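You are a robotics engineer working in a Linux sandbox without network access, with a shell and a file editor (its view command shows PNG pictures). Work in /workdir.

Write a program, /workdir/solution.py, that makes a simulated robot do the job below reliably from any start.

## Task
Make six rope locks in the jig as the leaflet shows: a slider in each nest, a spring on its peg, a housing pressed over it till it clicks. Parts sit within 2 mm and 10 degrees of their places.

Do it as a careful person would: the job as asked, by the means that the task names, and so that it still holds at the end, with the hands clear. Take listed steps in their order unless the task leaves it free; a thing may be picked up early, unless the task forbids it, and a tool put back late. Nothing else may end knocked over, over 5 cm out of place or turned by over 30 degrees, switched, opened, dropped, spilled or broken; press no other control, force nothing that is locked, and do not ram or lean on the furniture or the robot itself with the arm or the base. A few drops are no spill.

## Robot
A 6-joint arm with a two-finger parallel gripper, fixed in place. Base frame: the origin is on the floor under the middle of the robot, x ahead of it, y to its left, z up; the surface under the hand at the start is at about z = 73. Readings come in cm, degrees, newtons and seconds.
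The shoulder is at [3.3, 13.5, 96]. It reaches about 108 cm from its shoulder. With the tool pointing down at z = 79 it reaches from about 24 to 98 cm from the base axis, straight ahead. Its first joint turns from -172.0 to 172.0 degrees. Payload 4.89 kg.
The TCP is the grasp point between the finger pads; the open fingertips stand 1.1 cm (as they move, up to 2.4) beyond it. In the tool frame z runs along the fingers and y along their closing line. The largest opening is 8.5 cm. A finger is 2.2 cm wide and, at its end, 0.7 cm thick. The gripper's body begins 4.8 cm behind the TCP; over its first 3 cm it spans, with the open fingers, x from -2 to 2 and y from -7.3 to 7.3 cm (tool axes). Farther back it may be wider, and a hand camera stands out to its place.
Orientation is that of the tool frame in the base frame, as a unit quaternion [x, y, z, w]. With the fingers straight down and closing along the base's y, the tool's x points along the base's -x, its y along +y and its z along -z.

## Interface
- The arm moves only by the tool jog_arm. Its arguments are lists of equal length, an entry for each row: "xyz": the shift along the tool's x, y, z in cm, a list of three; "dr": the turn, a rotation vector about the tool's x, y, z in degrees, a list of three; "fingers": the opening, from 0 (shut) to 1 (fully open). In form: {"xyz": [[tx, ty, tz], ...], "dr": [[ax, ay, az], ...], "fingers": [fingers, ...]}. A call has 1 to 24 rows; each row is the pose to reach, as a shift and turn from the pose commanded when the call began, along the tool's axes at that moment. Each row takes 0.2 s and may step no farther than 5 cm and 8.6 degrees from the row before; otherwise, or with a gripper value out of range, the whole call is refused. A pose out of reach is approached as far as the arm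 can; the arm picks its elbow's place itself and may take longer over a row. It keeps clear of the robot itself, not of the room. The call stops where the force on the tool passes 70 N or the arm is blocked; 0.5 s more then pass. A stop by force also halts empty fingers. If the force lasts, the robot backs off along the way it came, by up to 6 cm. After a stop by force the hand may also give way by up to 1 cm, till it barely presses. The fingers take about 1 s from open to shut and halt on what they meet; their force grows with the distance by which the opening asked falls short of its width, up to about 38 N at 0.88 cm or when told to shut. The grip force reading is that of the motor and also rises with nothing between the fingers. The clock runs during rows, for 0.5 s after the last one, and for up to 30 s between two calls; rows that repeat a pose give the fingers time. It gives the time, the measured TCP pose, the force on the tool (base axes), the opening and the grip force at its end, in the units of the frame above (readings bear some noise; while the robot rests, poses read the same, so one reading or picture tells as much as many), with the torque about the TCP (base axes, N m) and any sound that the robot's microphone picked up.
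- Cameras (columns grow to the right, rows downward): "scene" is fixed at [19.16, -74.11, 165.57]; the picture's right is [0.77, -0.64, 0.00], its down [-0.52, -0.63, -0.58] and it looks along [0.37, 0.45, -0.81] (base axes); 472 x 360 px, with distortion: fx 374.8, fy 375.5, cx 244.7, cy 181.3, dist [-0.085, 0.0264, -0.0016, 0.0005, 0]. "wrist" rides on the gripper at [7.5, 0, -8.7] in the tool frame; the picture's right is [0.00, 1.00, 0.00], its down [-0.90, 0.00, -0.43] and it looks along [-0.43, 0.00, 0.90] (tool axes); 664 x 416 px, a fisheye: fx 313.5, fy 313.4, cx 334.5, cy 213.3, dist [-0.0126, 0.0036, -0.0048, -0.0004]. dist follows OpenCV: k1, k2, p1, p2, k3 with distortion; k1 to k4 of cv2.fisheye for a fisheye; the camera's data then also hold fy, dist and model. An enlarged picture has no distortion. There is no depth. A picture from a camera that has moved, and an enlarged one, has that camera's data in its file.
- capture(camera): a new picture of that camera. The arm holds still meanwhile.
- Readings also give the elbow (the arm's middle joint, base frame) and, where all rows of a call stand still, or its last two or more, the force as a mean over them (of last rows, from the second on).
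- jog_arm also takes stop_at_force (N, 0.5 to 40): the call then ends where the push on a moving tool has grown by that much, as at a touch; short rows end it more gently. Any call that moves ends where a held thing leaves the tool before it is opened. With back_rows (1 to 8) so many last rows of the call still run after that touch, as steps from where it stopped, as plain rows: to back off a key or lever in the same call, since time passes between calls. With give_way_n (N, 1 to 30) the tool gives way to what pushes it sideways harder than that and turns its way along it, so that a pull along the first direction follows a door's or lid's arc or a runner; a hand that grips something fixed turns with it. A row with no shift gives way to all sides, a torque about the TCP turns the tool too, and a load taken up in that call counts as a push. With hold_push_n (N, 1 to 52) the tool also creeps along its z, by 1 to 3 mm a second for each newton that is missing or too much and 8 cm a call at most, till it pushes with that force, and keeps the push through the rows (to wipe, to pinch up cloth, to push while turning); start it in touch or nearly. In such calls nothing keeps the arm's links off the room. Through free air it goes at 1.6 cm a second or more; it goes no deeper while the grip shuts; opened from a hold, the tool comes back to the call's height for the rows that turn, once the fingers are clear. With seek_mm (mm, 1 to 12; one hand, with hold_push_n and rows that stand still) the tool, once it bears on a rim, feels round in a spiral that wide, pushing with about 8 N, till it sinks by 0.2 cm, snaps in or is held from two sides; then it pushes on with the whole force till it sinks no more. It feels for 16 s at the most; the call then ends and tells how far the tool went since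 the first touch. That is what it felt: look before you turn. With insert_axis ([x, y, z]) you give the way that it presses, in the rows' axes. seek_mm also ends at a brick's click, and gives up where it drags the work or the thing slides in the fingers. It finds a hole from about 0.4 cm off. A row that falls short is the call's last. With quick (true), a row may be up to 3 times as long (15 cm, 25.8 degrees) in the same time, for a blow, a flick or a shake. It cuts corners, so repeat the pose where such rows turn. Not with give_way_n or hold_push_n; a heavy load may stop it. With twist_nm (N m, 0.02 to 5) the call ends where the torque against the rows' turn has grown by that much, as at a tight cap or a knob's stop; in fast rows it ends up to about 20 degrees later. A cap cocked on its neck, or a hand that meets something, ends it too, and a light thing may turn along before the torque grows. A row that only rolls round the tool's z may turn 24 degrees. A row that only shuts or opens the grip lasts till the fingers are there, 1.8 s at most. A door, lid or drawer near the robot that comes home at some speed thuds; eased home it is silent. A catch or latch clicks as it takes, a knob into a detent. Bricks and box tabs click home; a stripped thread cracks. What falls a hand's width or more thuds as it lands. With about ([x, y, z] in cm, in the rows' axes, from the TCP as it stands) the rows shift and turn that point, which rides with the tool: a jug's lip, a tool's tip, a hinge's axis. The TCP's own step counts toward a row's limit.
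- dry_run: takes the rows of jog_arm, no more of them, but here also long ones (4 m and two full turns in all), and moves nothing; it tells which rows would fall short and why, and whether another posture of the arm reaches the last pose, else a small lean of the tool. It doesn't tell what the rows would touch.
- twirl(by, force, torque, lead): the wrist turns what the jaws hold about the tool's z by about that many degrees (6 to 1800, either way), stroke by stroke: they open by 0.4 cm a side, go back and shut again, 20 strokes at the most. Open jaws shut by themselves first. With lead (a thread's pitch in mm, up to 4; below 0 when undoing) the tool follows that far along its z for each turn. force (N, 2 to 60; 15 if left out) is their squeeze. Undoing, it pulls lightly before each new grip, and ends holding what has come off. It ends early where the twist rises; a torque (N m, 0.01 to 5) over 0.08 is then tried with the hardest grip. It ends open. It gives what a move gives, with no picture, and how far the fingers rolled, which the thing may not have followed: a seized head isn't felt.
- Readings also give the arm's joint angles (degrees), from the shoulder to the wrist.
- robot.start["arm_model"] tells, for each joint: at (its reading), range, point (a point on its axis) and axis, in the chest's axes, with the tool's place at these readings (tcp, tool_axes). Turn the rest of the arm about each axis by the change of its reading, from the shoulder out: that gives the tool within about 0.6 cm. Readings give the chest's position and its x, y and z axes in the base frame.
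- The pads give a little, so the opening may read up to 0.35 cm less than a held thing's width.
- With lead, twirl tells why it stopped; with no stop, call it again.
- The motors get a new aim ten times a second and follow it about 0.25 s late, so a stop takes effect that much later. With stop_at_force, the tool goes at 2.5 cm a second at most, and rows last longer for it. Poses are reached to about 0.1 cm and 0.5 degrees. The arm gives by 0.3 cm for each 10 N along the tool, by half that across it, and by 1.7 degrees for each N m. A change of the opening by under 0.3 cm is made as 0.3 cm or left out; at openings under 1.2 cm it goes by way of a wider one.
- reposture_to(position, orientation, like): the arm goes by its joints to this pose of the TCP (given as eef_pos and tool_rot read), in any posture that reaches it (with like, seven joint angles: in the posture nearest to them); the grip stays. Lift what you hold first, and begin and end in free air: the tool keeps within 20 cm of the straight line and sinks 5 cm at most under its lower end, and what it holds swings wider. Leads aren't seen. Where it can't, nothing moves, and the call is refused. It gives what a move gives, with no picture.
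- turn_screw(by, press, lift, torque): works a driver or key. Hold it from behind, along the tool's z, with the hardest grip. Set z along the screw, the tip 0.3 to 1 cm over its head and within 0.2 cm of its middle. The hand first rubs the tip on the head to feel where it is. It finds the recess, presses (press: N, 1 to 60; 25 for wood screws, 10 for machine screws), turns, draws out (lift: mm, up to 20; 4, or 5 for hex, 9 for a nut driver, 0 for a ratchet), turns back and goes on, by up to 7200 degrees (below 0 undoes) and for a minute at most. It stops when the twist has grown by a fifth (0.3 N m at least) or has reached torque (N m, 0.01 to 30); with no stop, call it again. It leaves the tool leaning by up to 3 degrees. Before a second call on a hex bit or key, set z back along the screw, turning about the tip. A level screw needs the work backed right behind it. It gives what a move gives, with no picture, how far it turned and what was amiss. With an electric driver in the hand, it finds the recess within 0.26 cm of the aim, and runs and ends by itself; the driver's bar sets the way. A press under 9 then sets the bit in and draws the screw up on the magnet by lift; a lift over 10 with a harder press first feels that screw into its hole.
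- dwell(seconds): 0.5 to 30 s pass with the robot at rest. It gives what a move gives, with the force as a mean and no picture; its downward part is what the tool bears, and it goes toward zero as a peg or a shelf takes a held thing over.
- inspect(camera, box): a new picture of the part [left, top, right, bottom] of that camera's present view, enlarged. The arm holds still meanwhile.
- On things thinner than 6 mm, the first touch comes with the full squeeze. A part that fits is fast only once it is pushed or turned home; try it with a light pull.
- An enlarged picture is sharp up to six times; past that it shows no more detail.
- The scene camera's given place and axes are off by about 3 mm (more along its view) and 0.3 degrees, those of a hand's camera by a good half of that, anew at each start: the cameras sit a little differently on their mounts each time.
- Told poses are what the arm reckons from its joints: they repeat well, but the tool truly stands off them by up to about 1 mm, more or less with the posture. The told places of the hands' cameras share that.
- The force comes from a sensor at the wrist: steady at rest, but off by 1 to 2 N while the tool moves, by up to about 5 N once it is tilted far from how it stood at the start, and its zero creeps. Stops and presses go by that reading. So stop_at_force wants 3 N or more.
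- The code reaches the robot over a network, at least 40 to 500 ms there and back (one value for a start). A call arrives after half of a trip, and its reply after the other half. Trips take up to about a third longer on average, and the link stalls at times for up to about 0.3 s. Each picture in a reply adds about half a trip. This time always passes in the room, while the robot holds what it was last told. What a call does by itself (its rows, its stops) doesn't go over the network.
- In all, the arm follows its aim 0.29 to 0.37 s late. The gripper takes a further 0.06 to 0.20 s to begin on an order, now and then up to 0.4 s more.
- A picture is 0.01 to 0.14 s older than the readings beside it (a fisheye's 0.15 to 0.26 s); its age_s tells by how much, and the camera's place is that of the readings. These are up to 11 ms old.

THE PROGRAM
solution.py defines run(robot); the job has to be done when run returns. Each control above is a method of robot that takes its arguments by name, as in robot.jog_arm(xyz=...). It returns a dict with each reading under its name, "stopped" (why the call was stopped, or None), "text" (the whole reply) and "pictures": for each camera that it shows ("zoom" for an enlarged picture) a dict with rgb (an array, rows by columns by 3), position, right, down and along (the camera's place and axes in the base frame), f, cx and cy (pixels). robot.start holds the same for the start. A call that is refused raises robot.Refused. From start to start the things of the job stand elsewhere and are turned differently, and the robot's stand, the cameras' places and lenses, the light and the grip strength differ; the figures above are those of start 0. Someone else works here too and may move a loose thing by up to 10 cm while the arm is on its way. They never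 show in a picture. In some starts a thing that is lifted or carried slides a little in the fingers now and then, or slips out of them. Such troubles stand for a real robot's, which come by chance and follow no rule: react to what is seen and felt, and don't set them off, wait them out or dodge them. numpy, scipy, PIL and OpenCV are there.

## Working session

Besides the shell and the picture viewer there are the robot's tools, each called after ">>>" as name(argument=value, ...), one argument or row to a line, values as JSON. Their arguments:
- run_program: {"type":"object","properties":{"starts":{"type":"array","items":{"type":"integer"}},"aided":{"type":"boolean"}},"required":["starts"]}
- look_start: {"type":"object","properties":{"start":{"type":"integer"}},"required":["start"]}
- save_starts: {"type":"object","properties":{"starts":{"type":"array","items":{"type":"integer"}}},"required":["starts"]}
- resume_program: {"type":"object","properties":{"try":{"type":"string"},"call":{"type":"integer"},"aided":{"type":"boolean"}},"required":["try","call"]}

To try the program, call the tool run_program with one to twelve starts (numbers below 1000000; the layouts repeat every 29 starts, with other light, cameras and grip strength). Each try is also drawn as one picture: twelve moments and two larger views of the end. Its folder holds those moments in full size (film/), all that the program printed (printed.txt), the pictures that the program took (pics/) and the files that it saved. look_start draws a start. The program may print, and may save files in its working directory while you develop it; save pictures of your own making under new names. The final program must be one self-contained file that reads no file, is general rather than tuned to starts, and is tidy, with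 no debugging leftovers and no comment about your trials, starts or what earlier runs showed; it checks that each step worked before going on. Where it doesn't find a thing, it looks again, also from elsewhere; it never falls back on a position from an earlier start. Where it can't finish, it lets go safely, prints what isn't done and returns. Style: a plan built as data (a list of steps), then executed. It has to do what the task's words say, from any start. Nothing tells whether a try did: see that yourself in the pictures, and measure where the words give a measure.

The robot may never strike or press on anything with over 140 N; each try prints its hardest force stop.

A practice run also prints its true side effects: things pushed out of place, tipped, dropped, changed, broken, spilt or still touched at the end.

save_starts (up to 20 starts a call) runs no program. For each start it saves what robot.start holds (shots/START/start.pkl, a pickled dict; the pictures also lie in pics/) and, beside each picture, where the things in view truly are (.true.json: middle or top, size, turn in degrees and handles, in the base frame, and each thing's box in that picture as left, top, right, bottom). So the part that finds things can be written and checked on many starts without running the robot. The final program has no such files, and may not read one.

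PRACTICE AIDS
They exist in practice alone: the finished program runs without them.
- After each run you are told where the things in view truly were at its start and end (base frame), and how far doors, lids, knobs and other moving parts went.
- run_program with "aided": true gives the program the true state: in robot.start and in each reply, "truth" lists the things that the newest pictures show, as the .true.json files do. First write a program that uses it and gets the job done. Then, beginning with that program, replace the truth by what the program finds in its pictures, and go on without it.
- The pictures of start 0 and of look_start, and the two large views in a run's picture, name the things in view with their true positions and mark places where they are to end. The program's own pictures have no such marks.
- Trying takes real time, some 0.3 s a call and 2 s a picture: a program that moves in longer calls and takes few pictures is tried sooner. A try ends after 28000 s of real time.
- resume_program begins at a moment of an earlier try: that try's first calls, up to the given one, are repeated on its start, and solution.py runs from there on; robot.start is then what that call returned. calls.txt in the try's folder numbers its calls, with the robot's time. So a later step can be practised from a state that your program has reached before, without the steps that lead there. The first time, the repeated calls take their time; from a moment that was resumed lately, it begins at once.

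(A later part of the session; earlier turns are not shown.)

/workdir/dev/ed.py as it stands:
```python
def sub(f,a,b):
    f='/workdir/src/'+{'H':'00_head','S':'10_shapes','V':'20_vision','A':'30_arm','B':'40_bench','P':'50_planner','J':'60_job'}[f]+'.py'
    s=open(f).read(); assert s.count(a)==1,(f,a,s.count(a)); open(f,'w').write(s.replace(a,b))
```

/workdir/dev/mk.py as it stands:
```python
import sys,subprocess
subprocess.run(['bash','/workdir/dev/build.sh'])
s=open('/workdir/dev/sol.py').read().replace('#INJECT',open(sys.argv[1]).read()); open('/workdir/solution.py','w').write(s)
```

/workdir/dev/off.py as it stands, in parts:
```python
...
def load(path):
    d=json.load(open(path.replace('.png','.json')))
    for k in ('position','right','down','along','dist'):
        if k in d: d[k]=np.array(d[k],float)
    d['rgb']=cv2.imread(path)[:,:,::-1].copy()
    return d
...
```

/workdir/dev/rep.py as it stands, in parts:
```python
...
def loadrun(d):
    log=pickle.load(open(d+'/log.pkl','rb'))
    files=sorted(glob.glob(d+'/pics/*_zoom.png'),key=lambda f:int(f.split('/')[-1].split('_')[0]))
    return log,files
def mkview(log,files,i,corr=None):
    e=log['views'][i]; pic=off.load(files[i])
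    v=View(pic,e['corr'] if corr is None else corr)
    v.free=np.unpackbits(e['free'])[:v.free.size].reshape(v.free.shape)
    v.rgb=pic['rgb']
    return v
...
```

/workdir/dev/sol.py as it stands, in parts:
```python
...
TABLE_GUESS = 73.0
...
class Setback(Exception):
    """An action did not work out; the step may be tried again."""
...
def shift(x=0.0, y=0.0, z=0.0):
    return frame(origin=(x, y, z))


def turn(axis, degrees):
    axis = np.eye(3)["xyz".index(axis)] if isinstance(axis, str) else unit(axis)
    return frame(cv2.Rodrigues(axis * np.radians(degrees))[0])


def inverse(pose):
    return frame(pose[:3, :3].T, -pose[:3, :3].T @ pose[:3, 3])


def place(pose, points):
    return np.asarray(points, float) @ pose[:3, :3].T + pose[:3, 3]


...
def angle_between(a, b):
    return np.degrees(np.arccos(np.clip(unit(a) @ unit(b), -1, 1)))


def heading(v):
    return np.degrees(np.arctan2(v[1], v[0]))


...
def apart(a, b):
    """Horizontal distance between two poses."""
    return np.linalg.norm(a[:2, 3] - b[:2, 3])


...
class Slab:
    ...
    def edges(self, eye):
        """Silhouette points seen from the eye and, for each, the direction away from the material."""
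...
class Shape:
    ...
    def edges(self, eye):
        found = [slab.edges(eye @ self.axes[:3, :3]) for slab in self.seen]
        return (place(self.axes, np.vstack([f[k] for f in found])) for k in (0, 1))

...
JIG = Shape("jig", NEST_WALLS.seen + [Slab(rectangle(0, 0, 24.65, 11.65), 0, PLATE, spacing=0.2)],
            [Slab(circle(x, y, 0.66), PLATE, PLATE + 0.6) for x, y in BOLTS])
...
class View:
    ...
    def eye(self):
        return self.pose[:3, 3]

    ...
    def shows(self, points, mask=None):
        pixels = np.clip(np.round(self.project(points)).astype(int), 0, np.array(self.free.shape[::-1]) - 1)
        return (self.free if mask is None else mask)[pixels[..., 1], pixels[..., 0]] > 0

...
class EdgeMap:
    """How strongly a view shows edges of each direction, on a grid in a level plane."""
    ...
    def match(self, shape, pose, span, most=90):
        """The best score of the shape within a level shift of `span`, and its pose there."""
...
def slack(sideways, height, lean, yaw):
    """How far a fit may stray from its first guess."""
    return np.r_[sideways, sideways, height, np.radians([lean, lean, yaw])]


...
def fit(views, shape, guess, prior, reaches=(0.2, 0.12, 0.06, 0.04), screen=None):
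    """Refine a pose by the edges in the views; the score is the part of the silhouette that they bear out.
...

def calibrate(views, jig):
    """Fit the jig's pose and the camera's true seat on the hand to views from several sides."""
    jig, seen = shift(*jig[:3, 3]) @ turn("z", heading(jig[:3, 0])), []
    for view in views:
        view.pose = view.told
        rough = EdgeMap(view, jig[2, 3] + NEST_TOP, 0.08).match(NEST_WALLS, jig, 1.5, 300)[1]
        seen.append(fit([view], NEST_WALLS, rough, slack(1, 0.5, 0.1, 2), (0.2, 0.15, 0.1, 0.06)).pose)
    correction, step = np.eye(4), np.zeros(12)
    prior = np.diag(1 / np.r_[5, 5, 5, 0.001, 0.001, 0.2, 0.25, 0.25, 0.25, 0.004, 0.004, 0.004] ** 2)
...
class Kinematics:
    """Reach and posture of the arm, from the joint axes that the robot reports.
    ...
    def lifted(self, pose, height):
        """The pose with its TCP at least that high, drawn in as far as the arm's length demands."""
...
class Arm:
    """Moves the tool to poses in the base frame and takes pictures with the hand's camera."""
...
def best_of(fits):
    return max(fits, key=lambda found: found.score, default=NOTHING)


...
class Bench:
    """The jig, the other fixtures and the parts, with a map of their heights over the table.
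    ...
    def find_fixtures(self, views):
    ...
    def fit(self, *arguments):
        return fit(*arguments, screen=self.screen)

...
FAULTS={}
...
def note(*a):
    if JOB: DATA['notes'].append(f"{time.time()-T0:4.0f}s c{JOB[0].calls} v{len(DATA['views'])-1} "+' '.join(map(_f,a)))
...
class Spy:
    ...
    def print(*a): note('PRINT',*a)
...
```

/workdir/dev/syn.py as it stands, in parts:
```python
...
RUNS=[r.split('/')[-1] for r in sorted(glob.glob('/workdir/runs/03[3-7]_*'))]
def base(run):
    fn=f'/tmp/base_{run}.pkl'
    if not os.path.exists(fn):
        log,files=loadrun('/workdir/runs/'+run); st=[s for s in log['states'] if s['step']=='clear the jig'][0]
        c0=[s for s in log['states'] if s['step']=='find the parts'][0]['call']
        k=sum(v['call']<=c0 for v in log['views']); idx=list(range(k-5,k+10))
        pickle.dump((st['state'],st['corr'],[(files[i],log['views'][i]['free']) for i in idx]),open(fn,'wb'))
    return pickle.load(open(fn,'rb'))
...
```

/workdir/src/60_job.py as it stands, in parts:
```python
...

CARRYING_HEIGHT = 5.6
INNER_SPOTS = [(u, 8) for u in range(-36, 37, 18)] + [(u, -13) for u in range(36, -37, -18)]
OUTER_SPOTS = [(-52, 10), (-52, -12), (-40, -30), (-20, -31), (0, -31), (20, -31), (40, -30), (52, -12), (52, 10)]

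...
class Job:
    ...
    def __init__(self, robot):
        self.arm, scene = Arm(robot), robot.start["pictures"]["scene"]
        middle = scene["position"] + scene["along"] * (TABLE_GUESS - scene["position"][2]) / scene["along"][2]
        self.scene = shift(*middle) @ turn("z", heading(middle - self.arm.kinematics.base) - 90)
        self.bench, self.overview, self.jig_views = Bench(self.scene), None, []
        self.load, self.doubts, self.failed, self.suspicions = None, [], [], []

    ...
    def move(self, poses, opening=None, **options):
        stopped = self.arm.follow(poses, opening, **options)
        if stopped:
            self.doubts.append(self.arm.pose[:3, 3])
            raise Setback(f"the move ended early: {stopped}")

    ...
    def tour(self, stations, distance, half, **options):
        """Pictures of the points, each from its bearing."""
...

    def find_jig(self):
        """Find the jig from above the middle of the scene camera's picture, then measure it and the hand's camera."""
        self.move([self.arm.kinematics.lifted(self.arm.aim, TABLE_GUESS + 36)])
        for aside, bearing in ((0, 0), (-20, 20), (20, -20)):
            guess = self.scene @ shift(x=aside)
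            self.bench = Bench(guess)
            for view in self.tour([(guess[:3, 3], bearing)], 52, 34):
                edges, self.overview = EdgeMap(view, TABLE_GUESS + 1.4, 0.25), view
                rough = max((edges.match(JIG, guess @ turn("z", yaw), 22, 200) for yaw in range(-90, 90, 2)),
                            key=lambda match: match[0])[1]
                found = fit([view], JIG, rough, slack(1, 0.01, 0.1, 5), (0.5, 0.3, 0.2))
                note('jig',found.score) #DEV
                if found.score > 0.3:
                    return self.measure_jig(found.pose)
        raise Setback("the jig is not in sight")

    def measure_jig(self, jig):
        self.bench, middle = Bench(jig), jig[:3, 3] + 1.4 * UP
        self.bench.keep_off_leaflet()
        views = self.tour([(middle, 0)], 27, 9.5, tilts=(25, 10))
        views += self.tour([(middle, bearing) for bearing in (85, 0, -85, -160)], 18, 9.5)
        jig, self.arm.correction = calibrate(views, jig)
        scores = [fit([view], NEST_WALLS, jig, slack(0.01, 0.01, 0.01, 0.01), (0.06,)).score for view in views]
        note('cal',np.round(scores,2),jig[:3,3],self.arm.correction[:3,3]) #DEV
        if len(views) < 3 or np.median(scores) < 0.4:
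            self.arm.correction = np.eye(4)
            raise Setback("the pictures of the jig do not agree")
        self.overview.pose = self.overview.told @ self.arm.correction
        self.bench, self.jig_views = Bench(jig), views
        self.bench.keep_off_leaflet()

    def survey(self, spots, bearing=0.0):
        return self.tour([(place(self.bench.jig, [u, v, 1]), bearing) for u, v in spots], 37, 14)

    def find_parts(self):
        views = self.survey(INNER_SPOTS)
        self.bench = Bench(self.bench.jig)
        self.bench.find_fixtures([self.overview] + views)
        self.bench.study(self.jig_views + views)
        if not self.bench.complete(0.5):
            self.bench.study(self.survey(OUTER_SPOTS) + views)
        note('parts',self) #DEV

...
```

View /workdir/runs/045_start54/film.png

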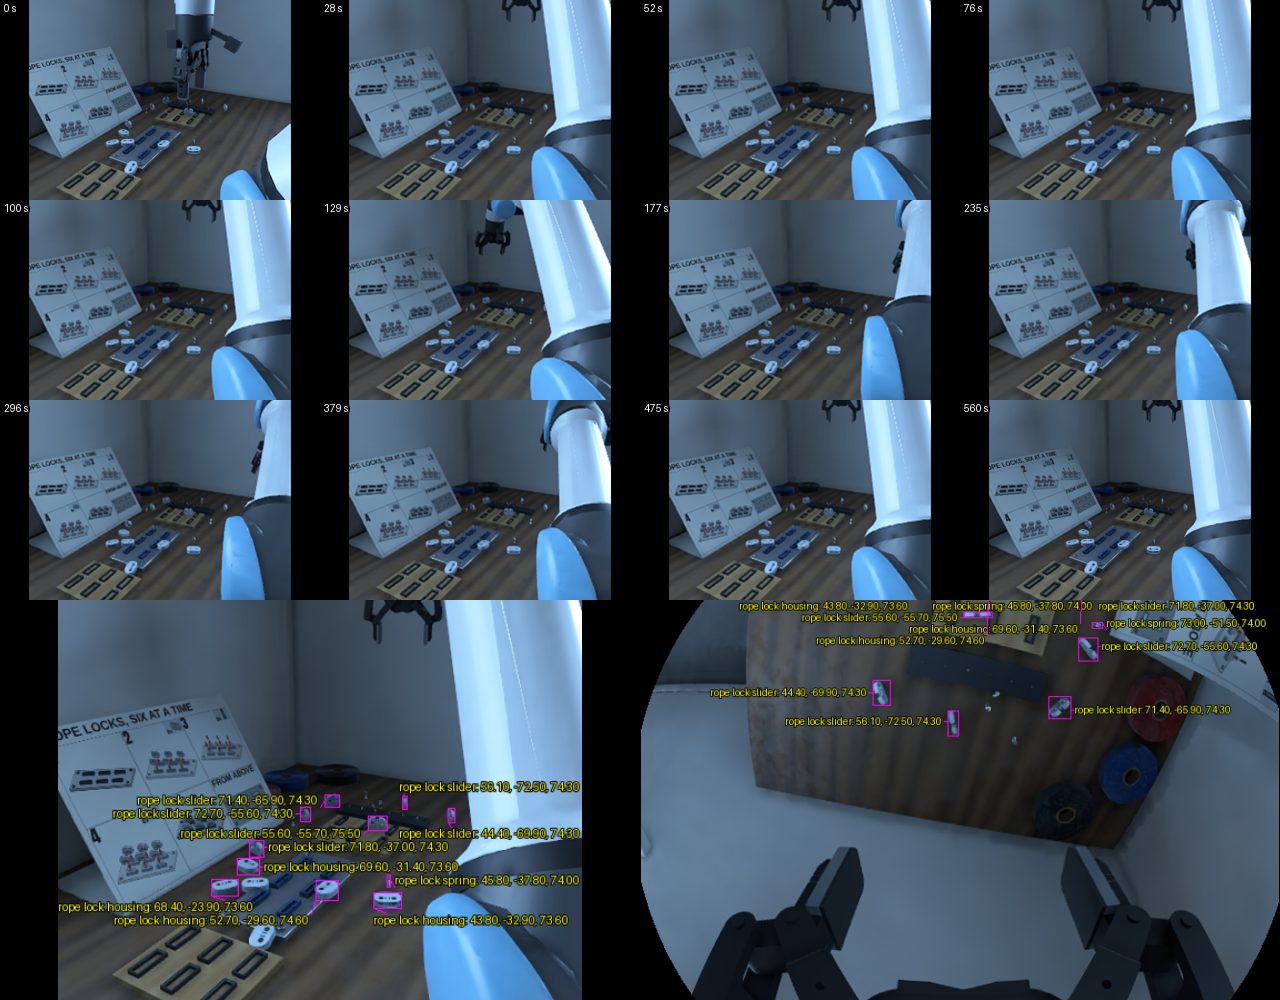

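```bash
cd /workdir/dev; for r in 045_start54 045_start101; do echo == $r; grep PRINT ../runs/$r/notes.txt | sed -E 's/^ *[0-9]+s c[0-9]+ v[0-9]+ PRINT //; s/[0-9.]+/#/g' | cut -c1-130 | uniq -c | head -12; done; python - <<'E'
import pickle,numpy as np,glob,json
np.set_printoptions(precision=0,suppress=True)
for r in ('045_start54','045_start101'):
    L=pickle.load(open(f'/workdir/runs/{r}/log.pkl','rb'))
    S=[m for m in L['moves'] if m[6] and 'force' in m[6]]
    print(r,len(S),[s['call'] for s in L['states']]); 
    for m in S[:2]+S[-2:]: print('  ',m[0],np.array(m[2]),np.array(m[5]),m[6][:110])
rows={}
for f in glob.glob('/workdir/runs/*/pics/000_scene.json'):
    d=json.load(open(f)); p,a=np.array(d['position']),np.array(d['along']); rows[int(f.split('start')[1].split('/')[0])]=(p,(p+a*(73-p[2])/a[2])[:2])
M=np.array([v[1] for v in rows.values()]); print(len(rows),np.percentile(M,[0,5,25,50,75,95,100],axis=0).T)
for k,(p,m) in sorted(rows.items()):
    if np.linalg.norm(m-[63,-33])>16: print(k,p,m)
E
```

```text
== 045_start54
     10 pre: the jig is not in sight
     10 pre: the move ended early: stopped in row #: the force on the tool passed its limit at # N (the readings are from after the stop);
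      1 ---- scattered
     10 find the jig: the jig is not in sight
      1 Not fitted: slider #, slider #, slider #, slider #, slider #, slider #, spring #, spring #, spring #, spring #, spring #, spring #
== 045_start101
     10 pre: the jig is not in sight
      3 pre: the move ended early: stopped in row #: the force on the tool passed its limit at # N (the readings are from after the stop);
      1 pre: the move ended early: the pose is out of reach
      4 pre: the move ended early: stopped in row #: the force on the tool passed its limit at # N (the readings are from after the stop);
      1 pre: the move ended early: the pose is out of reach
     15 pre: the move ended early: stopped in row #: the force on the tool passed its limit at # N (the readings are from after the stop);
      1 pre: the move ended early: the pose is out of reach
      9 pre: the move ended early: stopped in row #: the force on the tool passed its limit at # N (the readings are from after the stop);
      1 ---- scattered
     10 find the jig: the jig is not in sight
      1 Not fitted: slider #, slider #, slider #, slider #, slider #, slider #, spring #, spring #, spring #, spring #, spring #, spring #
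045_start54 10 [204]
   79 [ 39. -93.  95.] [3. 6. 1.] stopped in row 7: the force on the tool passed its limit at 88 N (the readings are from after the stop); the c
   92 [ 39. -93.  95.] [3. 6. 2.] stopped in row 7: the force on the tool passed its limit at 83 N (the readings are from after the stop); the c
   183 [ 40. -93.  95.] [2. 4. 1.] stopped in row 6: the force on the tool passed its limit at 70 N (the readings are from after the stop); the c
   196 [ 39. -93.  95.] [3. 5. 1.] stopped in row 7: the force on the tool passed its limit at 89 N (the readings are from after the stop); the c
045_start101 31 [339]
   81 [ 21. -94. 104.] [ 5. 13.  3.] stopped in row 5: the force on the tool passed its limit at 70 N (the readings are from after the stop); the c
   82 [ 22. -93.  97.] [-1.  0. -0.] stopped in row 6: the force on the tool passed its limit at 109 N (the readings are from after the stop); the 
   325 [ 19. -93.  98.] [-2.  6.  0.] stopped in row 7: the force on the tool passed its limit at 70 N (the readings are from after the stop); the c
   336 [ 19. -93.  98.] [ 0.  5. -0.] stopped in row 7: the force on the tool passed its limit at 74 N (the readings are from after the stop); the c
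43 [[ 43.  55.  57.  62.  66.  75.  88.]
 [-85. -51. -41. -36. -29.   7.  61.]]
21 [-38.  36. 141.] [43. 61.]
41 [ 45. -39. 178.] [ 66. -52.]
54 [ 20.  29. 114.] [ 74. -68.]
61 [-23.  33. 122.] [88. 10.]
65 [ 73. -72. 146.] [76. 13.]
101 [ 42.  53. 104.] [ 69. -85.]
```

```bash
cd /workdir/dev; grep -h " jig [0-9]" ../runs/03[0-9]_*/notes.txt ../runs/045_start{55,100}/notes.txt | awk '{print $NF}' | sort -n | tr '\n' ' '; echo; grep -h " jig [0-9]" ../runs/045_start{54,101}/notes.txt | awk '{print $NF}' | sort -n | tail -3 | tr '\n' ' '; echo; cat > q2.py <<'E'
from syn import *
def f(run):
    log,files=loadrun('/workdir/runs/'+run); st=[s for s in log['states'] if s['step']=='find the parts'][0]; k=sum(v['call']<=st['call'] for v in log['views'])-6
    view=mkview(log,files,k); jig=st['state'][0]; rng=np.random.default_rng(len(run)+k); edges=EdgeMap(view,TABLE_GUESS+1.4,.25); out=[]
    for d in ((18,18),(-18,18),(18,-18),(-18,-18),(45,0),(-45,0),(0,40)):
        guess=shift(*d)@jig@turn('z',rng.uniform(-40,40))
        rough=max((edges.match(JIG,guess@turn('z',y),22,200) for y in range(-90,90,2)),key=lambda m:m[0])[1]
        a=fit([view],JIG,rough,slack(1,.01,.1,5),(.5,.3,.2))
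        rough=max((edges.match(JIG,rough@turn('z',y),8,200) for y in range(-4,5)),key=lambda m:m[0])[1]
        b=fit([view],JIG,rough,slack(1,.01,.1,5),(.5,.3,.2))
        out.append(f"{a.score:.2f}{'+' if apart(a.pose,jig)<1 else '-'}{b.score:.2f}{'+' if apart(b.pose,jig)<1 else '-'}")
    print(run,*out,flush=True)
with mp.Pool(2) as P: P.map(f,RUNS[::2],1)
E
timeout 560 python q2.py
```

```text
0.53 0.53 0.54 0.57 0.59 0.59 0.60 0.61 0.61 0.61 0.61 0.61 0.62 0.62 0.62 0.62 0.62 0.62 0.62 0.62 0.63 0.63 0.63 0.63 0.63 0.63 0.64 0.64 0.64 0.64 0.65 0.66 0.66 0.66 0.67 0.68 0.68 0.69 0.69 0.69 0.70 0.70 
0.22 0.22 0.22 
033_start20 0.62+0.62+ 0.62+0.62+ 0.57+0.62+ 0.61+0.62+ 0.06-0.24- 0.21-0.20- 0.11-0.14-
033_start24 0.11+0.62+ 0.21+0.62+ 0.16+0.62+ 0.25+0.62+ 0.15-0.15- 0.34-0.34- 0.14-0.19-
034_start59 0.13+0.54+ 0.21+0.54+ 0.16+0.54+ 0.49+0.54+ 0.14-0.12- 0.25-0.24- 0.19-0.15-
033_start46 0.67+0.67+ 0.67+0.67+ 0.67+0.67+ 0.67+0.67+ 0.15-0.07- 0.33-0.34- 0.31-0.26-
034_start61 0.17+0.63+ 0.47+0.63+ 0.57+0.63+ 0.20+0.63+ 0.08-0.10- 0.05-0.11- 0.17-0.17-
035_start63 0.53+0.53+ 0.15+0.53+ 0.52+0.53+ 0.20+0.53+ 0.06-0.08- 0.03-0.12- 0.17-0.07-
035_start65 0.32+0.67+ 0.52+0.67+ 0.51+0.67+ 0.23+0.67+ 0.08-0.09- 0.06-0.13- 0.18-0.08-
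035_start67 0.10+0.65+ 0.58+0.65+ 0.09+0.64+ 0.18+0.65+ 0.07-0.15- 0.22-0.22- 0.23-0.21-
036_start69 0.34+0.61+ 0.61+0.61+ 0.29+0.61+ 0.46+0.61+ 0.07-0.16- 0.34-0.34- 0.15-0.13-
036_start72 0.18+0.68+ 0.68+0.68+ 0.25+0.68+ 0.68+0.68+ 0.18-0.20- 0.10-0.27- 0.20-0.21-
037_start77 0.63+0.63+ 0.51+0.63+ 0.63+0.63+ 0.62+0.63+ 0.07-0.24- 0.12-0.09- 0.25-0.25-
037_start74 0.60+0.62+ 0.62+0.62+ 0.19+0.62+ 0.62+0.62+ 0.07-0.23- 0.26-0.24- 0.22-0.20-
037_start81 0.14+0.69+ 0.16+0.69+ 0.69+0.69+ 0.69+0.69+ 0.13-0.09- 0.26-0.25- 0.07-0.12-
```

```bash
cd /workdir/dev; cat > e.py <<'E'
from ed import sub
p='/workdir/src/60_job.py'; s=open(p).read()
a=s.index("    def find_jig(self):"); b=s.index("    def measure_jig(")
s=s[:a]+'''    def find_jig(self):
        """Look round the table from high up, first where the scene camera points, until the jig shows."""
        self.move([self.arm.kinematics.lifted(self.arm.aim, TABLE_GUESS + 36)])
        for radius, bearings in OUTLOOKS:
            guesses = [self.foot @ turn("z", bearing) @ shift(y=radius) for bearing in bearings]
            for guess in sorted(guesses, key=lambda pose: apart(pose, self.hint)):
                self.bench = Bench(guess)
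                found = best_of(spot_jig(view, guess) for view in self.tour([(guess[:3, 3], 0)], 52, 34))
                note('jig',found.score) #DEV
                if found.score > 0.43:
                    return self.measure_jig(found.pose)
        raise Setback("the jig is not in sight")

'''+s[b:]
open(p,'w').write(s)
sub('J','''    def measure_jig(self, jig):
''','''    def measure_jig(self, jig):
        """Measure the jig, and the seat of the hand's camera, from close by."""
''')
sub('J','''        self.overview.pose = self.overview.told @ self.arm.correction
''','')
sub('J','''        views = self.survey(INNER_SPOTS)
        self.bench = Bench(self.bench.jig)
        self.bench.find_fixtures([self.overview] + views)
''','''        overview = self.tour([(self.bench.jig[:3, 3], 0)], 52, 34)
        views = self.survey(INNER_SPOTS)
        self.bench = Bench(self.bench.jig)
        self.bench.find_fixtures(overview + views)
''')
sub('J','''        middle = scene["position"] + scene["along"] * (TABLE_GUESS - scene["position"][2]) / scene["along"][2]
        self.scene = shift(*middle) @ turn("z", heading(middle - self.arm.kinematics.base) - 90)
        self.bench, self.overview, self.jig_views = Bench(self.scene), None, []
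''','''        eye, ray = np.array(scene["position"]), np.array(scene["along"])
        self.hint = shift(*eye + ray * (TABLE_GUESS - eye[2]) / min(ray[2], -0.1))
        self.foot = shift(*self.arm.kinematics.base[:2], TABLE_GUESS) @ turn("z", -90)
        self.bench, self.jig_views = Bench(self.foot @ shift(y=OUTLOOKS[0][0])), []
''')
sub('J','''CARRYING_HEIGHT = 5.6
''','''CARRYING_HEIGHT = 5.6
OUTLOOKS = [(70, range(-60, 31, 30)), (56, range(-45, 46, 30)), (80, range(-45, 46, 30))]
''')
sub('V','''def calibrate(views, jig):''','''def spot_jig(view, guess):
    """The best fit of the jig to a wide view, far round the guess."""
    edges = EdgeMap(view, TABLE_GUESS + 1.4, 0.25)
    for yaws, span in ((range(-90, 90, 2), 22), (range(-4, 5), 8)):
        guess = max((edges.match(JIG, guess @ turn("z", yaw), span, 200) for yaw in yaws), key=lambda m: m[0])[1]
    return fit([view], JIG, guess, slack(1, 0.01, 0.1, 5), (0.5, 0.3, 0.2))


def calibrate(views, jig):''')
E
python e.py; python - <<'E'
import pickle,glob,numpy as np,sys
from rep import *
B=[];P=[]
for f in sorted(glob.glob('/workdir/shots/*/start.pkl')):
    s=pickle.load(open(f,'rb')); B.append(Kinematics(s).base); P.append(s['eef_pos'])
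print(len(B),np.min(B,0),np.max(B,0),np.min(P,0),np.max(P,0))
J=[]
for r in glob.glob('/workdir/runs/03[3-7]_*'):
    L=pickle.load(open(r+'/log.pkl','rb')); j=L['states'][2]['state'][0]; d=j[:2,3]-B[0][:2]; J.append([np.linalg.norm(d),heading(d),heading(j[:3,0])])
print(np.min(J,0),np.max(J,0))
E
cat > x.py <<'E'
FAULTS['stop']='clear the jig'
E
python mk.py x.py
```

```text
29 [ 5.98 -0.02 95.98] [ 6.02  0.02 96.02] [ 16.29 -58.5   97.31] [ 60.97  44.29 107.68]
[ 59.56 -35.33 -90.21] [76.02 67.62 -0.18]
```

>>> save_starts(
  starts=[500,501,502,503,504,505,506,507,508,509,510,511,512,513,514,515,516,517,518,519],
)

```text
shots/500: start.pkl, pics/000_scene.true.json, pics/000_wrist.true.json
shots/501: start.pkl, pics/000_scene.true.json, pics/000_wrist.true.json
shots/502: start.pkl, pics/000_scene.true.json, pics/000_wrist.true.json
shots/503: start.pkl, pics/000_scene.true.json, pics/000_wrist.true.json
shots/504: start.pkl, pics/000_scene.true.json, pics/000_wrist.true.json
shots/505: start.pkl, pics/000_scene.true.json, pics/000_wrist.true.json
shots/506: start.pkl, pics/000_scene.true.json, pics/000_wrist.true.json
shots/507: start.pkl, pics/000_scene.true.json, pics/000_wrist.true.json
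shots/508: start.pkl, pics/000_scene.true.json, pics/000_wrist.true.json
shots/509: start.pkl, pics/000_scene.true.json, pics/000_wrist.true.json
shots/510: start.pkl, pics/000_scene.true.json, pics/000_wrist.true.json
shots/511: start.pkl, pics/000_scene.true.json, pics/000_wrist.true.json
shots/512: start.pkl, pics/000_scene.true.json, pics/000_wrist.true.json
shots/513: start.pkl, pics/000_scene.true.json, pics/000_wrist.true.json
shots/514: start.pkl, pics/000_scene.true.json, pics/000_wrist.true.json
shots/515: start.pkl, pics/000_scene.true.json, pics/000_wrist.true.json
shots/516: start.pkl, pics/000_scene.true.json, pics/000_wrist.true.json
shots/517: start.pkl, pics/000_scene.true.json, pics/000_wrist.true.json
shots/518: start.pkl, pics/000_scene.true.json, pics/000_wrist.true.json
shots/519: start.pkl, pics/000_scene.true.json, pics/000_wrist.true.json
```

```bash
cd /workdir/dev; cat > q2.py <<'E'
from rep import *
import json
J={}
for r in glob.glob('/workdir/runs/03[3-7]_*'):
    L=pickle.load(open(r+'/log.pkl','rb')); J[int(r.split('start')[1])%29]=L['states'][2]['state'][0]
for k,xy in ((25,(58,-29)),(26,(63,-29)),(27,(68,-39)),(28,(63,-29))): J[k]=shift(*xy,73)@turn('z',-90)
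pickle.dump(J,open('jigs.pkl','wb'))
print({k:(*np.round(j[:2,3]).astype(int).tolist(),round(heading(j[:3,0]))) for k,j in sorted(J.items())})
C={}
for f in glob.glob('/workdir/runs/*/pics/000_scene.json'): C[int(f.split('start')[1].split('/')[0])]=json.load(open(f))
for f in glob.glob('/workdir/shots/*/start.pkl'): C[int(f.split('/')[3])]=pickle.load(open(f,'rb'))['pictures']['scene']
foot=shift(6,0,73)@turn('z',-90); A=[];K=[]
for n,c in sorted(C.items()):
    j=J[n%29]; e,a=np.array(c['position']),np.array(c['along']); A.append(angle_between(j[:3,3]-e,a))
    G=sorted([(angle_between((foot@turn('z',b)@shift(y=70))[:3,3]-e,a),b) for b in range(-120,121,30)])
    k=next(i for i,(_,b) in enumerate(G) if abs((foot@turn('z',b)@shift(y=70)-j)[:2,3]).max()<20); K.append(k)
    if k: print(n,k,[(round(x),b) for x,b in G[:4]])
print(len(A),np.percentile(A,[50,90,100]),np.bincount(K))
for f in sorted(glob.glob('/workdir/shots/5??/start.pkl'))[:20]:
    n=int(f.split('/')[3]); s=pickle.load(open(f,'rb')); s0=pickle.load(open(f'/workdir/shots/{n%29}/start.pkl','rb')); print(n,place(inverse(J[n%29]),s['eef_pos']).round(),np.round(s['tool_rot'],1),end='; ')
E
python q2.py
```

```text
{0: (58, -29, -90), 1: (63, -29, -90), 2: (68, -29, -90), 3: (72, 24, -45), 4: (58, -34, -90), 5: (63, -29, -90), 6: (68, -29, -90), 7: (76, 13, -45), 8: (68, -29, -90), 9: (63, -29, -90), 10: (68, -29, -90), 11: (58, -29, -90), 12: (68, -44, -90), 13: (63, -34, -90), 14: (63, -29, -90), 15: (68, -29, -90), 16: (58, -29, -90), 17: (63, -29, -90), 18: (63, -29, -90), 19: (68, -34, -90), 20: (68, -29, -90), 21: (34, 68, 0), 22: (73, -34, -90), 23: (63, -29, -90), 24: (68, -34, -90), 25: (58, -29, -90), 26: (63, -29, -90), 27: (68, -39, -90), 28: (63, -29, -90)}
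61 1 [(6, 0), (13, 30), (23, -30), (32, 60)]
81 [ 4.11  7.43 11.1 ] [80  1]
500 [ 14. -46.  29.] [0. 1. 0. 0.]; 501 [-19. -13.  35.] [-0.  1.  0. -0.]; 502 [-36.  -7.  25.] [ 0.  1.  0. -0.]; 503 [-22. -24.  30.] [0. 1. 0. 0.]; 504 [ 25. -36.  28.] [ 0.  1.  0. -0.]; 505 [  1. -46.  31.] [ 0.  1. -0.  0.]; 506 [ 14. -42.  27.] [0. 1. 0. 0.]; 507 [ -6. -25.  32.] [0. 1. 0. 0.]; 508 [-45. -14.  27.] [ 0.  1.  0. -0.]; 509 [ 22. -24.  31.] [0. 1. 0. 0.]; 510 [ 10. -13.  31.] [ 0.  1. -0.  0.]; 511 [-22. -16.  31.] [-0.  1. -0.  0.]; 512 [-15. -10.  33.] [0. 1. 0. 0.]; 513 [-10. -28.  31.] [ 0.  1. -0. -0.]; 514 [ 15. -42.  33.] [0. 1. 0. 0.]; 515 [ 10. -53.  25.] [0. 1. 0. 0.]; 516 [  7. -19.  26.] [ 0.  1. -0.  0.]; 517 [ 12. -23.  28.] [0. 1. 0. 0.]; 518 [ 16. -20.  30.] [0. 1. 0. 0.]; 519 [-39.  -3.  33.] [-0.  1.  0.  0.]; 
```

```bash
cd /workdir/dev; cat > e.py <<'E'
from ed import sub
p='/workdir/src/60_job.py'; s=open(p).read()
a=s.index("    def find_jig(self):"); b=s.index("    def measure_jig(")
s=s[:a]+'''    def find_jig(self):
        """Look from high up at the places within easy reach toward which the scene camera points."""
        def unlikeliness(guess):
            return (angle_between(guess[:3, 3] - self.scene["position"], self.scene["along"])
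                    + 0.5 * abs(apart(guess, foot) - EASY_REACH))
        foot = shift(*self.arm.kinematics.base[:2], TABLE_GUESS)
        guesses = [foot @ turn("z", bearing) @ shift(y=EASY_REACH + more)
                   for bearing in range(0, 360, 15) for more in (0, -14, 12)]
        self.move([self.arm.kinematics.lifted(self.arm.aim, TABLE_GUESS + 36)])
        for guess in sorted(guesses, key=unlikeliness)[:8]:
            self.bench = Bench(guess)
            found = best_of(spot_jig(view, guess) for view in self.tour([(guess[:3, 3], 0)], 52, 34))
            note('jig',found.score) #DEV
            if found.score > 0.43:
                return self.measure_jig(found.pose)
        raise Setback("the jig is not in sight")

'''+s[b:]
a=s.index("        self.arm, scene = Arm(robot)"); b=s.index("        self.load, self.doubts, self.failed")
s=s[:a]+'''        self.arm, self.scene = Arm(robot), robot.start["pictures"]["scene"]
        self.bench, self.jig_views = Bench(shift(z=TABLE_GUESS) @ turn("z", -90) @ shift(y=EASY_REACH)), []
'''+s[b:]
open(p,'w').write(s)
sub('J','''OUTLOOKS = [(70, range(-60, 31, 30)), (56, range(-45, 46, 30)), (80, range(-45, 46, 30))]
''','''EASY_REACH = 68.0
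''')
E
python e.py; python mk.py x.py; sed -i 's/    for a in (job.find_jig,job.find_parts): attempt(job,Step(.pre.,a))/    if not all(attempt(job,Step("pre",a)) for a in (job.find_jig,job.find_parts)): return/' x_scatter.py; grep -n "find_jig" x_scatter.py
```

```text
20:    if not all(attempt(job,Step("pre",a)) for a in (job.find_jig,job.find_parts)): return
```

>>> run_program(
  starts=[54,101,50,61],
  aided=true,
)

```text
start 54: the program ran to its end; ended at 98 s after 38 calls; force stops 0; side effects: none; picture: runs/047_start54/film.png
truly, at the start (base frame, cm): rope lock slider middle [71.8, -37.0, 74.3], turned 165.0 degrees; rope lock slider middle [44.4, -69.9, 74.3], turned 121.0 degrees; rope lock spring middle [45.8, -54.3, 74.0], turned -170.0 degrees; rope lock slider middle [71.4, -65.9, 74.3], turned -120.0 degrees; rope lock slider middle [72.7, -55.6, 74.3], turned -34.0 degrees; rope lock spring middle [45.8, -37.8, 74.0], turned 152.0 degrees; rope lock slider middle [55.6, -55.7, 75.5], turned -165.0 degrees; rope lock spring middle [60.7, -69.0, 74.0], turned -75.0 degrees; rope lock slider middle [56.1, -72.5, 74.3], turned -65.0 degrees; rope lock spring middle [66.2, -73.3, 74.0], turned 88.0 degrees; rope lock housing middle [69.6, -31.4, 73.6], turned 164.0 degrees; rope lock housing middle [68.4, -23.9, 73.6], turned -124.0 degrees; rope lock housing middle [43.8, -32.9, 73.6], turned 25.0 degrees; rope lock housing middle [52.7, -29.6, 74.6], turned -95.0 degrees; rope lock housing middle [63.4, -25.4, 74.6], turned -147.0 degrees; rope lock housing middle [54.7, -15.4, 74.1], turned 98.0 degrees
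truly, at the end (base frame, cm): rope lock slider middle [71.8, -37.0, 74.3], turned 165.0 degrees; rope lock spring middle [73.0, -51.5, 74.0], turned -16.0 degrees; rope lock slider middle [44.4, -69.9, 74.3], turned 121.0 degrees; rope lock spring middle [45.8, -54.3, 74.0], turned -170.0 degrees; rope lock slider middle [71.4, -65.9, 74.3], turned -120.0 degrees; rope lock spring middle [61.3, -66.8, 74.1], turned -25.0 degrees; rope lock slider middle [72.7, -55.6, 74.3], turned -34.0 degrees; rope lock spring middle [45.8, -37.8, 74.0], turned 152.0 degrees; rope lock slider middle [55.6, -55.7, 75.5], turned -165.0 degrees; rope lock spring middle [60.7, -69.0, 74.0], turned -75.0 degrees; rope lock slider middle [56.1, -72.5, 74.3], turned -65.0 degrees; rope lock spring middle [66.2, -73.3, 74.0], turned 88.0 degrees; rope lock housing middle [69.6, -31.4, 73.6], turned 164.0 degrees; rope lock housing middle [68.4, -23.9, 73.6], turned -124.0 degrees; rope lock housing middle [43.8, -32.9, 73.6], turned 25.0 degrees; rope lock housing middle [52.7, -29.6, 74.6], turned -95.0 degrees
390 MB; 0 setbacks;  146s c38 v16 PRINT Not fitted: slider 1, slider 2, slider 3, slider 4, slider 5, slider 6, spring 1, spring 2

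start 101: the program ran to its end; ended at 153 s after 56 calls; force stops 0; side effects: none; picture: runs/047_start101/film.png
truly, at the start (base frame, cm): rope lock slider middle [51.8, -45.2, 74.3], turned 160.0 degrees; rope lock slider middle [63.4, -37.2, 75.3], turned -41.0 degrees; rope lock slider middle [72.3, -69.9, 74.3], turned -37.0 degrees; rope lock slider middle [72.2, -32.9, 74.3], turned 12.0 degrees; rope lock spring middle [54.8, -40.0, 74.0], turned 115.0 degrees; rope lock slider middle [76.7, -21.7, 74.3], turned -13.0 degrees; rope lock slider middle [47.6, -59.6, 74.3], turned 28.0 degrees; rope lock housing middle [64.7, 0.0, 74.8], turned -90.0 degrees; rope lock housing middle [72.5, -23.1, 73.6], turned -91.0 degrees; rope lock housing middle [61.7, -17.5, 74.6], turned -41.0 degrees; rope lock housing middle [36.9, -23.8, 73.6], turned -76.0 degrees; rope lock housing middle [54.9, -21.7, 73.6], turned -76.0 degrees; rope lock housing middle [76.5, -11.7, 73.6], turned 113.0 degrees; slider rack middle [60.8, -51.1, 73.9], turned -103.0 degrees; spring rack middle [63.0, -64.0, 73.9], turned -90.0 degrees
truly, at the end (base frame, cm): rope lock slider middle [51.8, -45.2, 74.3], turned 160.0 degrees; rope lock spring middle [64.2, -60.0, 73.3], turned 177.0 degrees; rope lock slider middle [63.4, -37.2, 75.3], turned -41.0 degrees; rope lock spring middle [69.7, -63.6, 75.2], turned -45.0 degrees; rope lock slider middle [72.3, -69.9, 74.3], turned -37.0 degrees; rope lock spring middle [59.4, -68.1, 74.0], turned -153.0 degrees; rope lock slider middle [72.2, -32.9, 74.3], turned 12.0 degrees; rope lock spring middle [54.8, -40.0, 74.0], turned 115.0 degrees; rope lock slider middle [76.7, -21.7, 74.3], turned -13.0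 degrees; rope lock spring middle [68.6, -69.7, 74.0], turned -119.0 degrees; rope lock slider middle [47.6, -59.6, 74.3], turned 28.0 degrees; rope lock spring middle [75.6, -62.5, 74.0], turned 25.0 degrees; rope lock housing middle [64.7, 0.0, 74.8], turned -90.0 degrees; rope lock housing middle [72.5, -23.1, 73.6], turned -91.0 degrees; rope lock housing middle [61.7, -17.5, 74.6], turned -41.0 degrees; rope lock housing middle [36.9, -23.8, 73.6], turned -76.0 degrees
572 MB; 0 setbacks;  228s c56 v25 PRINT Not fitted: slider 1, slider 2, slider 3, slider 4, slider 5, slider 6, spring 1, spring 2

start 50: the program ran to its end; ended at 95 s after 38 calls; force stops 0; side effects: none; picture: runs/047_start50/film.png
truly, at the start (base frame, cm): rope lock slider middle [53.7, 50.2, 74.3], turned 138.0 degrees; rope lock spring middle [35.4, 65.2, 75.0], turned -79.0 degrees; rope lock slider middle [76.6, 77.8, 74.3], turned 37.0 degrees; rope lock spring middle [63.8, 78.2, 74.0], turned 24.0 degrees; rope lock slider middle [37.5, 80.3, 74.3], turned -11.0 degrees; rope lock spring middle [39.1, 75.4, 74.0], turned -131.0 degrees; rope lock slider middle [37.7, 57.5, 74.3], turned -107.0 degrees; rope lock spring middle [45.1, 51.0, 74.0], turned 94.0 degrees; rope lock slider middle [25.5, 68.4, 75.3], turned -172.0 degrees; rope lock spring middle [48.5, 82.7, 74.0], turned -139.0 degrees; rope lock slider middle [76.4, 55.8, 74.3], turned -179.0 degrees; rope lock housing middle [23.2, 78.7, 73.6], turned 91.0 degrees; rope lock housing middle [0.0, 81.1, 73.6], turned -51.0 degrees; rope lock housing middle [30.4, 55.6, 73.6], turned -158.0 degrees; rope lock housing middle [8.0, 87.4, 73.6], turned -68.0 degrees; rope lock housing middle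 [11.5, 73.4, 74.6], turned 120.0 degrees
truly, at the end (base frame, cm): rope lock slider middle [53.7, 50.2, 74.3], turned 138.0 degrees; rope lock spring middle [35.4, 65.2, 75.0], turned -79.0 degrees; rope lock slider middle [76.6, 77.8, 74.3], turned 37.0 degrees; rope lock spring middle [63.8, 78.2, 74.0], turned 24.0 degrees; rope lock slider middle [37.5, 80.3, 74.3], turned -11.0 degrees; rope lock spring middle [39.1, 75.4, 74.0], turned -131.0 degrees; rope lock slider middle [37.7, 57.5, 74.3], turned -107.0 degrees; rope lock spring middle [45.1, 51.0, 74.0], turned 94.0 degrees; rope lock slider middle [25.5, 68.4, 75.3], turned -172.0 degrees; rope lock spring middle [48.5, 82.7, 74.0], turned -139.0 degrees; rope lock slider middle [76.4, 55.8, 74.3], turned -179.0 degrees; rope lock spring middle [73.7, 72.6, 74.0], turned 71.0 degrees; rope lock housing middle [23.2, 78.7, 73.6], turned 91.0 degrees; rope lock housing middle [0.0, 81.1, 73.6], turned -51.0 degrees; rope lock housing middle [30.4, 55.6, 73.6], turned -158.0 degrees; rope lock housing middle [8.0, 87.4, 73.6], turned -68.0 degrees
399 MB; 0 setbacks;  177s c38 v16 PRINT Not fitted: slider 1, slider 2, slider 3, slider 4, slider 5, slider 6, spring 1, spring 2

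start 61: the program ran to its end; ended at 97 s after 38 calls; force stops 0; side effects: none; picture: runs/047_start61/film.png
truly, at the start (base frame, cm): rope lock slider middle [109.1, 1.7, 74.3], turned 109.0 degrees; rope lock slider middle [66.1, 14.9, 74.3], turned -135.0 degrees; rope lock slider middle [72.9, 40.5, 74.3], turned 103.0 degrees; rope lock slider middle [68.9, 6.6, 74.3], turned -119.0 degrees; rope lock slider middle [109.9, 6.8, 74.3], turned -98.0 degrees; rope lock slider middle [90.4, 2.5, 75.5], turned 152.0 degrees; rope lock housing middle [44.2, 18.9, 73.6], turned 97.0 degrees; rope lock housing middle [70.0, 12.8, 73.6], turned -47.0 degrees; rope lock housing middle [82.8, 31.1, 73.6], turned 100.0 degrees; rope lock housing middle [41.5, 37.5, 73.6], turned -67.0 degrees; rope lock housing middle [78.7, 26.7, 74.3], turned 101.0 degrees; rope lock housing middle [63.8, 32.5, 74.6], turned -38.0 degrees; housing rack middle [56.2, 40.0, 73.9], turned -45.0 degrees
truly, at the end (base frame, cm): rope lock slider middle [109.1, 1.7, 74.3], turned 109.0 degrees; rope lock spring middle [101.8, -0.9, 74.0], turned -177.0 degrees; rope lock slider middle [66.1, 14.9, 74.3], turned -135.0 degrees; rope lock spring middle [80.3, 22.4, 75.0], turned 90.0 degrees; rope lock slider middle [72.9, 40.5, 74.3], turned 103.0 degrees; rope lock spring middle [78.8, -6.3, 74.0], turned 13.0 degrees; rope lock slider middle [68.9, 6.6, 74.3], turned -119.0 degrees; rope lock spring middle [75.0, 7.3, 74.0], turned -51.0 degrees; rope lock slider middle [109.9, 6.8, 74.3], turned -98.0 degrees; rope lock spring middle [75.4, 18.4, 75.0], turned 176.0 degrees; rope lock slider middle [90.4, 2.5, 75.5], turned 152.0 degrees; rope lock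 spring middle [74.5, 21.6, 75.0], turned -80.0 degrees; rope lock housing middle [44.2, 18.9, 73.6], turned 97.0 degrees; rope lock housing middle [70.0, 12.8, 73.6], turned -47.0 degrees; rope lock housing middle [82.8, 31.1, 73.6], turned 100.0 degrees; rope lock housing middle [41.5, 37.5, 73.6], turned -67.0 degrees
400 MB; 0 setbacks;  139s c38 v16 PRINT Not fitted: slider 1, slider 2, slider 3, slider 4, slider 5, slider 6, spring 1, spring 2
```

```bash
cd /workdir/runs; for r in $(ls -d * | tail -4); do echo == $r; grep -v -E "comb|fixture|step" $r/notes.txt | cut -c1-170; done
```

```text
== 047_start101
   4s c3 v0 jig 0.61
  18s c13 v5 cal [0.99 0.98 0.99 0.98 0.98] [63.06 -28.91 73.08] [0.03 0.03 -0.26]
 220s c54 v25 parts sl0.83 ho0.88 ho0.89 ho0.84 sl0.72 ho0.84 ho0.73 sl0.81 sl0.69 sl0.86 sl0.81 sp0.79 sp0.71 sp0.84 sp0.75 sp0.83 sp0.84 ho0.87
 228s c56 v25 PRINT Not fitted: slider 1, slider 2, slider 3, slider 4, slider 5, slider 6, spring 1, spring 2, spring 3, spring 4, spring 5, spring 6, housing 1, housing
== 047_start50
   5s c3 v0 jig 0.68
  17s c13 v5 cal [0.97 0.98 0.99 0.99 0.98] [33.96 68.00 72.89] [0.09 0.05 0.33]
 167s c36 v16 parts ho0.89 sl0.86 sl0.88 ho0.88 sl0.72 ho0.85 ho0.79 ho0.91 ho0.92 sl0.74 sl0.75 sl0.73 sp0.70 sp0.83 sp0.80 sp0.86 sp0.83 sp0.84
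 177s c38 v16 PRINT Not fitted: slider 1, slider 2, slider 3, slider 4, slider 5, slider 6, spring 1, spring 2, spring 3, spring 4, spring 5, spring 6, housing 1, housing
== 047_start54
   4s c3 v0 jig 0.61
  17s c13 v5 cal [0.94 0.98 0.98 0.98 0.97] [57.98 -29.00 72.95] [0.11 0.07 0.09]
 135s c36 v16 parts ho0.92 ho0.82 ho0.80 ho0.87 ho0.71 sl0.81 sl0.90 sl0.87 sl0.80 sl0.79 sl0.70 ho0.81 sp0.81 sp0.69 sp0.86 sp0.60 sp0.81 sp0.85
 146s c38 v16 PRINT Not fitted: slider 1, slider 2, slider 3, slider 4, slider 5, slider 6, spring 1, spring 2, spring 3, spring 4, spring 5, spring 6, housing 1, housing
== 047_start61
   5s c3 v0 jig 0.62
  18s c13 v5 cal [0.98 0.99 0.98 0.97 0.98] [72.12 24.06 73.01] [-0.08 -0.08 -0.21]
 129s c36 v16 parts ho0.92 ho0.84 sl0.82 ho0.88 ho0.86 sl0.83 sl0.81 sl0.78 sl0.87 sl0.86 ho0.83 ho0.73 sp0.75 sp0.78 sp0.77 sp0.78 sp0.83 sp0.86
 139s c38 v16 PRINT Not fitted: slider 1, slider 2, slider 3, slider 4, slider 5, slider 6, spring 1, spring 2, spring 3, spring 4, spring 5, spring 6, housing 1, housing
```

```bash
cd /workdir && ls runs | tail -5 && wc -l src/*.py && cat dev/final.sh && cat dev/lint.py | head -50
```

```text
045_start55
047_start101
047_start50
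047_start54
047_start61
   105 src/00_head.py
   169 src/10_shapes.py
   349 src/20_vision.py
   194 src/30_arm.py
   433 src/40_bench.py
   280 src/50_planner.py
   515 src/60_job.py
  2045 total
#!/bin/bash
cd /workdir; cat src/*.py | grep -v '#DEV' > solution.py; python -m py_compile solution.py; rm -rf __pycache__
import ast,re,builtins,collections
s=open('/workdir/solution.py').read(); t=ast.parse(s)
for i,l in enumerate(s.split('\n'),1):
    if len(l)>120: print('long',i,len(l),l.strip()[:70])
words=collections.Counter(re.findall(r'[A-Za-z_]\w*',s))
defs=set()
for n in ast.walk(t):
    if isinstance(n,(ast.FunctionDef,ast.ClassDef)): defs.add(n.name)
    elif isinstance(n,ast.Name) and isinstance(n.ctx,ast.Store): defs.add(n.id)
    elif isinstance(n,ast.Attribute) and isinstance(n.ctx,ast.Store): defs.add(n.attr)
    elif isinstance(n,ast.arg): defs.add(n.arg)
    elif isinstance(n,ast.alias): defs.add(n.asname or n.name)
    elif isinstance(n,ast.ExceptHandler) and n.name: defs.add(n.name)
print('once:',[d for d in defs if words[d]<2])
print('undefined:',{n.id for n in ast.walk(t) if isinstance(n,ast.Name) and n.id not in defs and not hasattr(builtins,n.id)})
for f in ast.walk(t):
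    if isinstance(f,ast.FunctionDef):
        st={n.id for n in ast.walk(f) if isinstance(n,ast.Name) and isinstance(n.ctx,ast.Store)}|{a.arg for a in f.args.args}
        ld={n.id for n in ast.walk(f) if isinstance(n,ast.Name) and isinstance(n.ctx,ast.Load)}
        if st-ld-{'_','self'}: print('unused in',f.name,st-ld-{'_','self'})
print(len(s.split('\n')),'lines', [w for w in ('note','LOG','record','begin','truth','open','pickle') if words[w]])
```

```bash
cd /workdir/dev && cat r26.py && timeout 500 python r26.py 2>&1 | tail -20
```

```text
from replay import *
run='043_start26'; r=Replay(run); job=Job(r); sol.JOB[:]=[r]
st,corr=pickle.load(open(f'st_{run}.pkl','rb')); job.arm.correction=corr; job.bench=sol.mkbench(st)
ims=[]
for i in (22,26,30):
    v=getview(r,job,i); s=job.bench._find_stray(v,0); print(i,s.shape.name,s.score,(inverse(job.bench.seat(SLIDER,0))@s.pose)[:3,3],s.pose[2,:3])
    ims.append(cv2.resize(draw(v,[(s.shape,s.pose)]),(500,500),interpolation=cv2.INTER_NEAREST))
cv2.imwrite('o.png',np.hstack(ims))
22 slider 0.7538263677170132 [-0.81  0.62  1.3 ] [-0.04 -0.76  0.65]
26 slider 0.7472680882302248 [-0.79  0.65  1.35] [-0.06 -0.76  0.65]
30 slider 0.7545247241359588 [-0.84  0.83  1.53] [-0.27 -0.7   0.66]
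```

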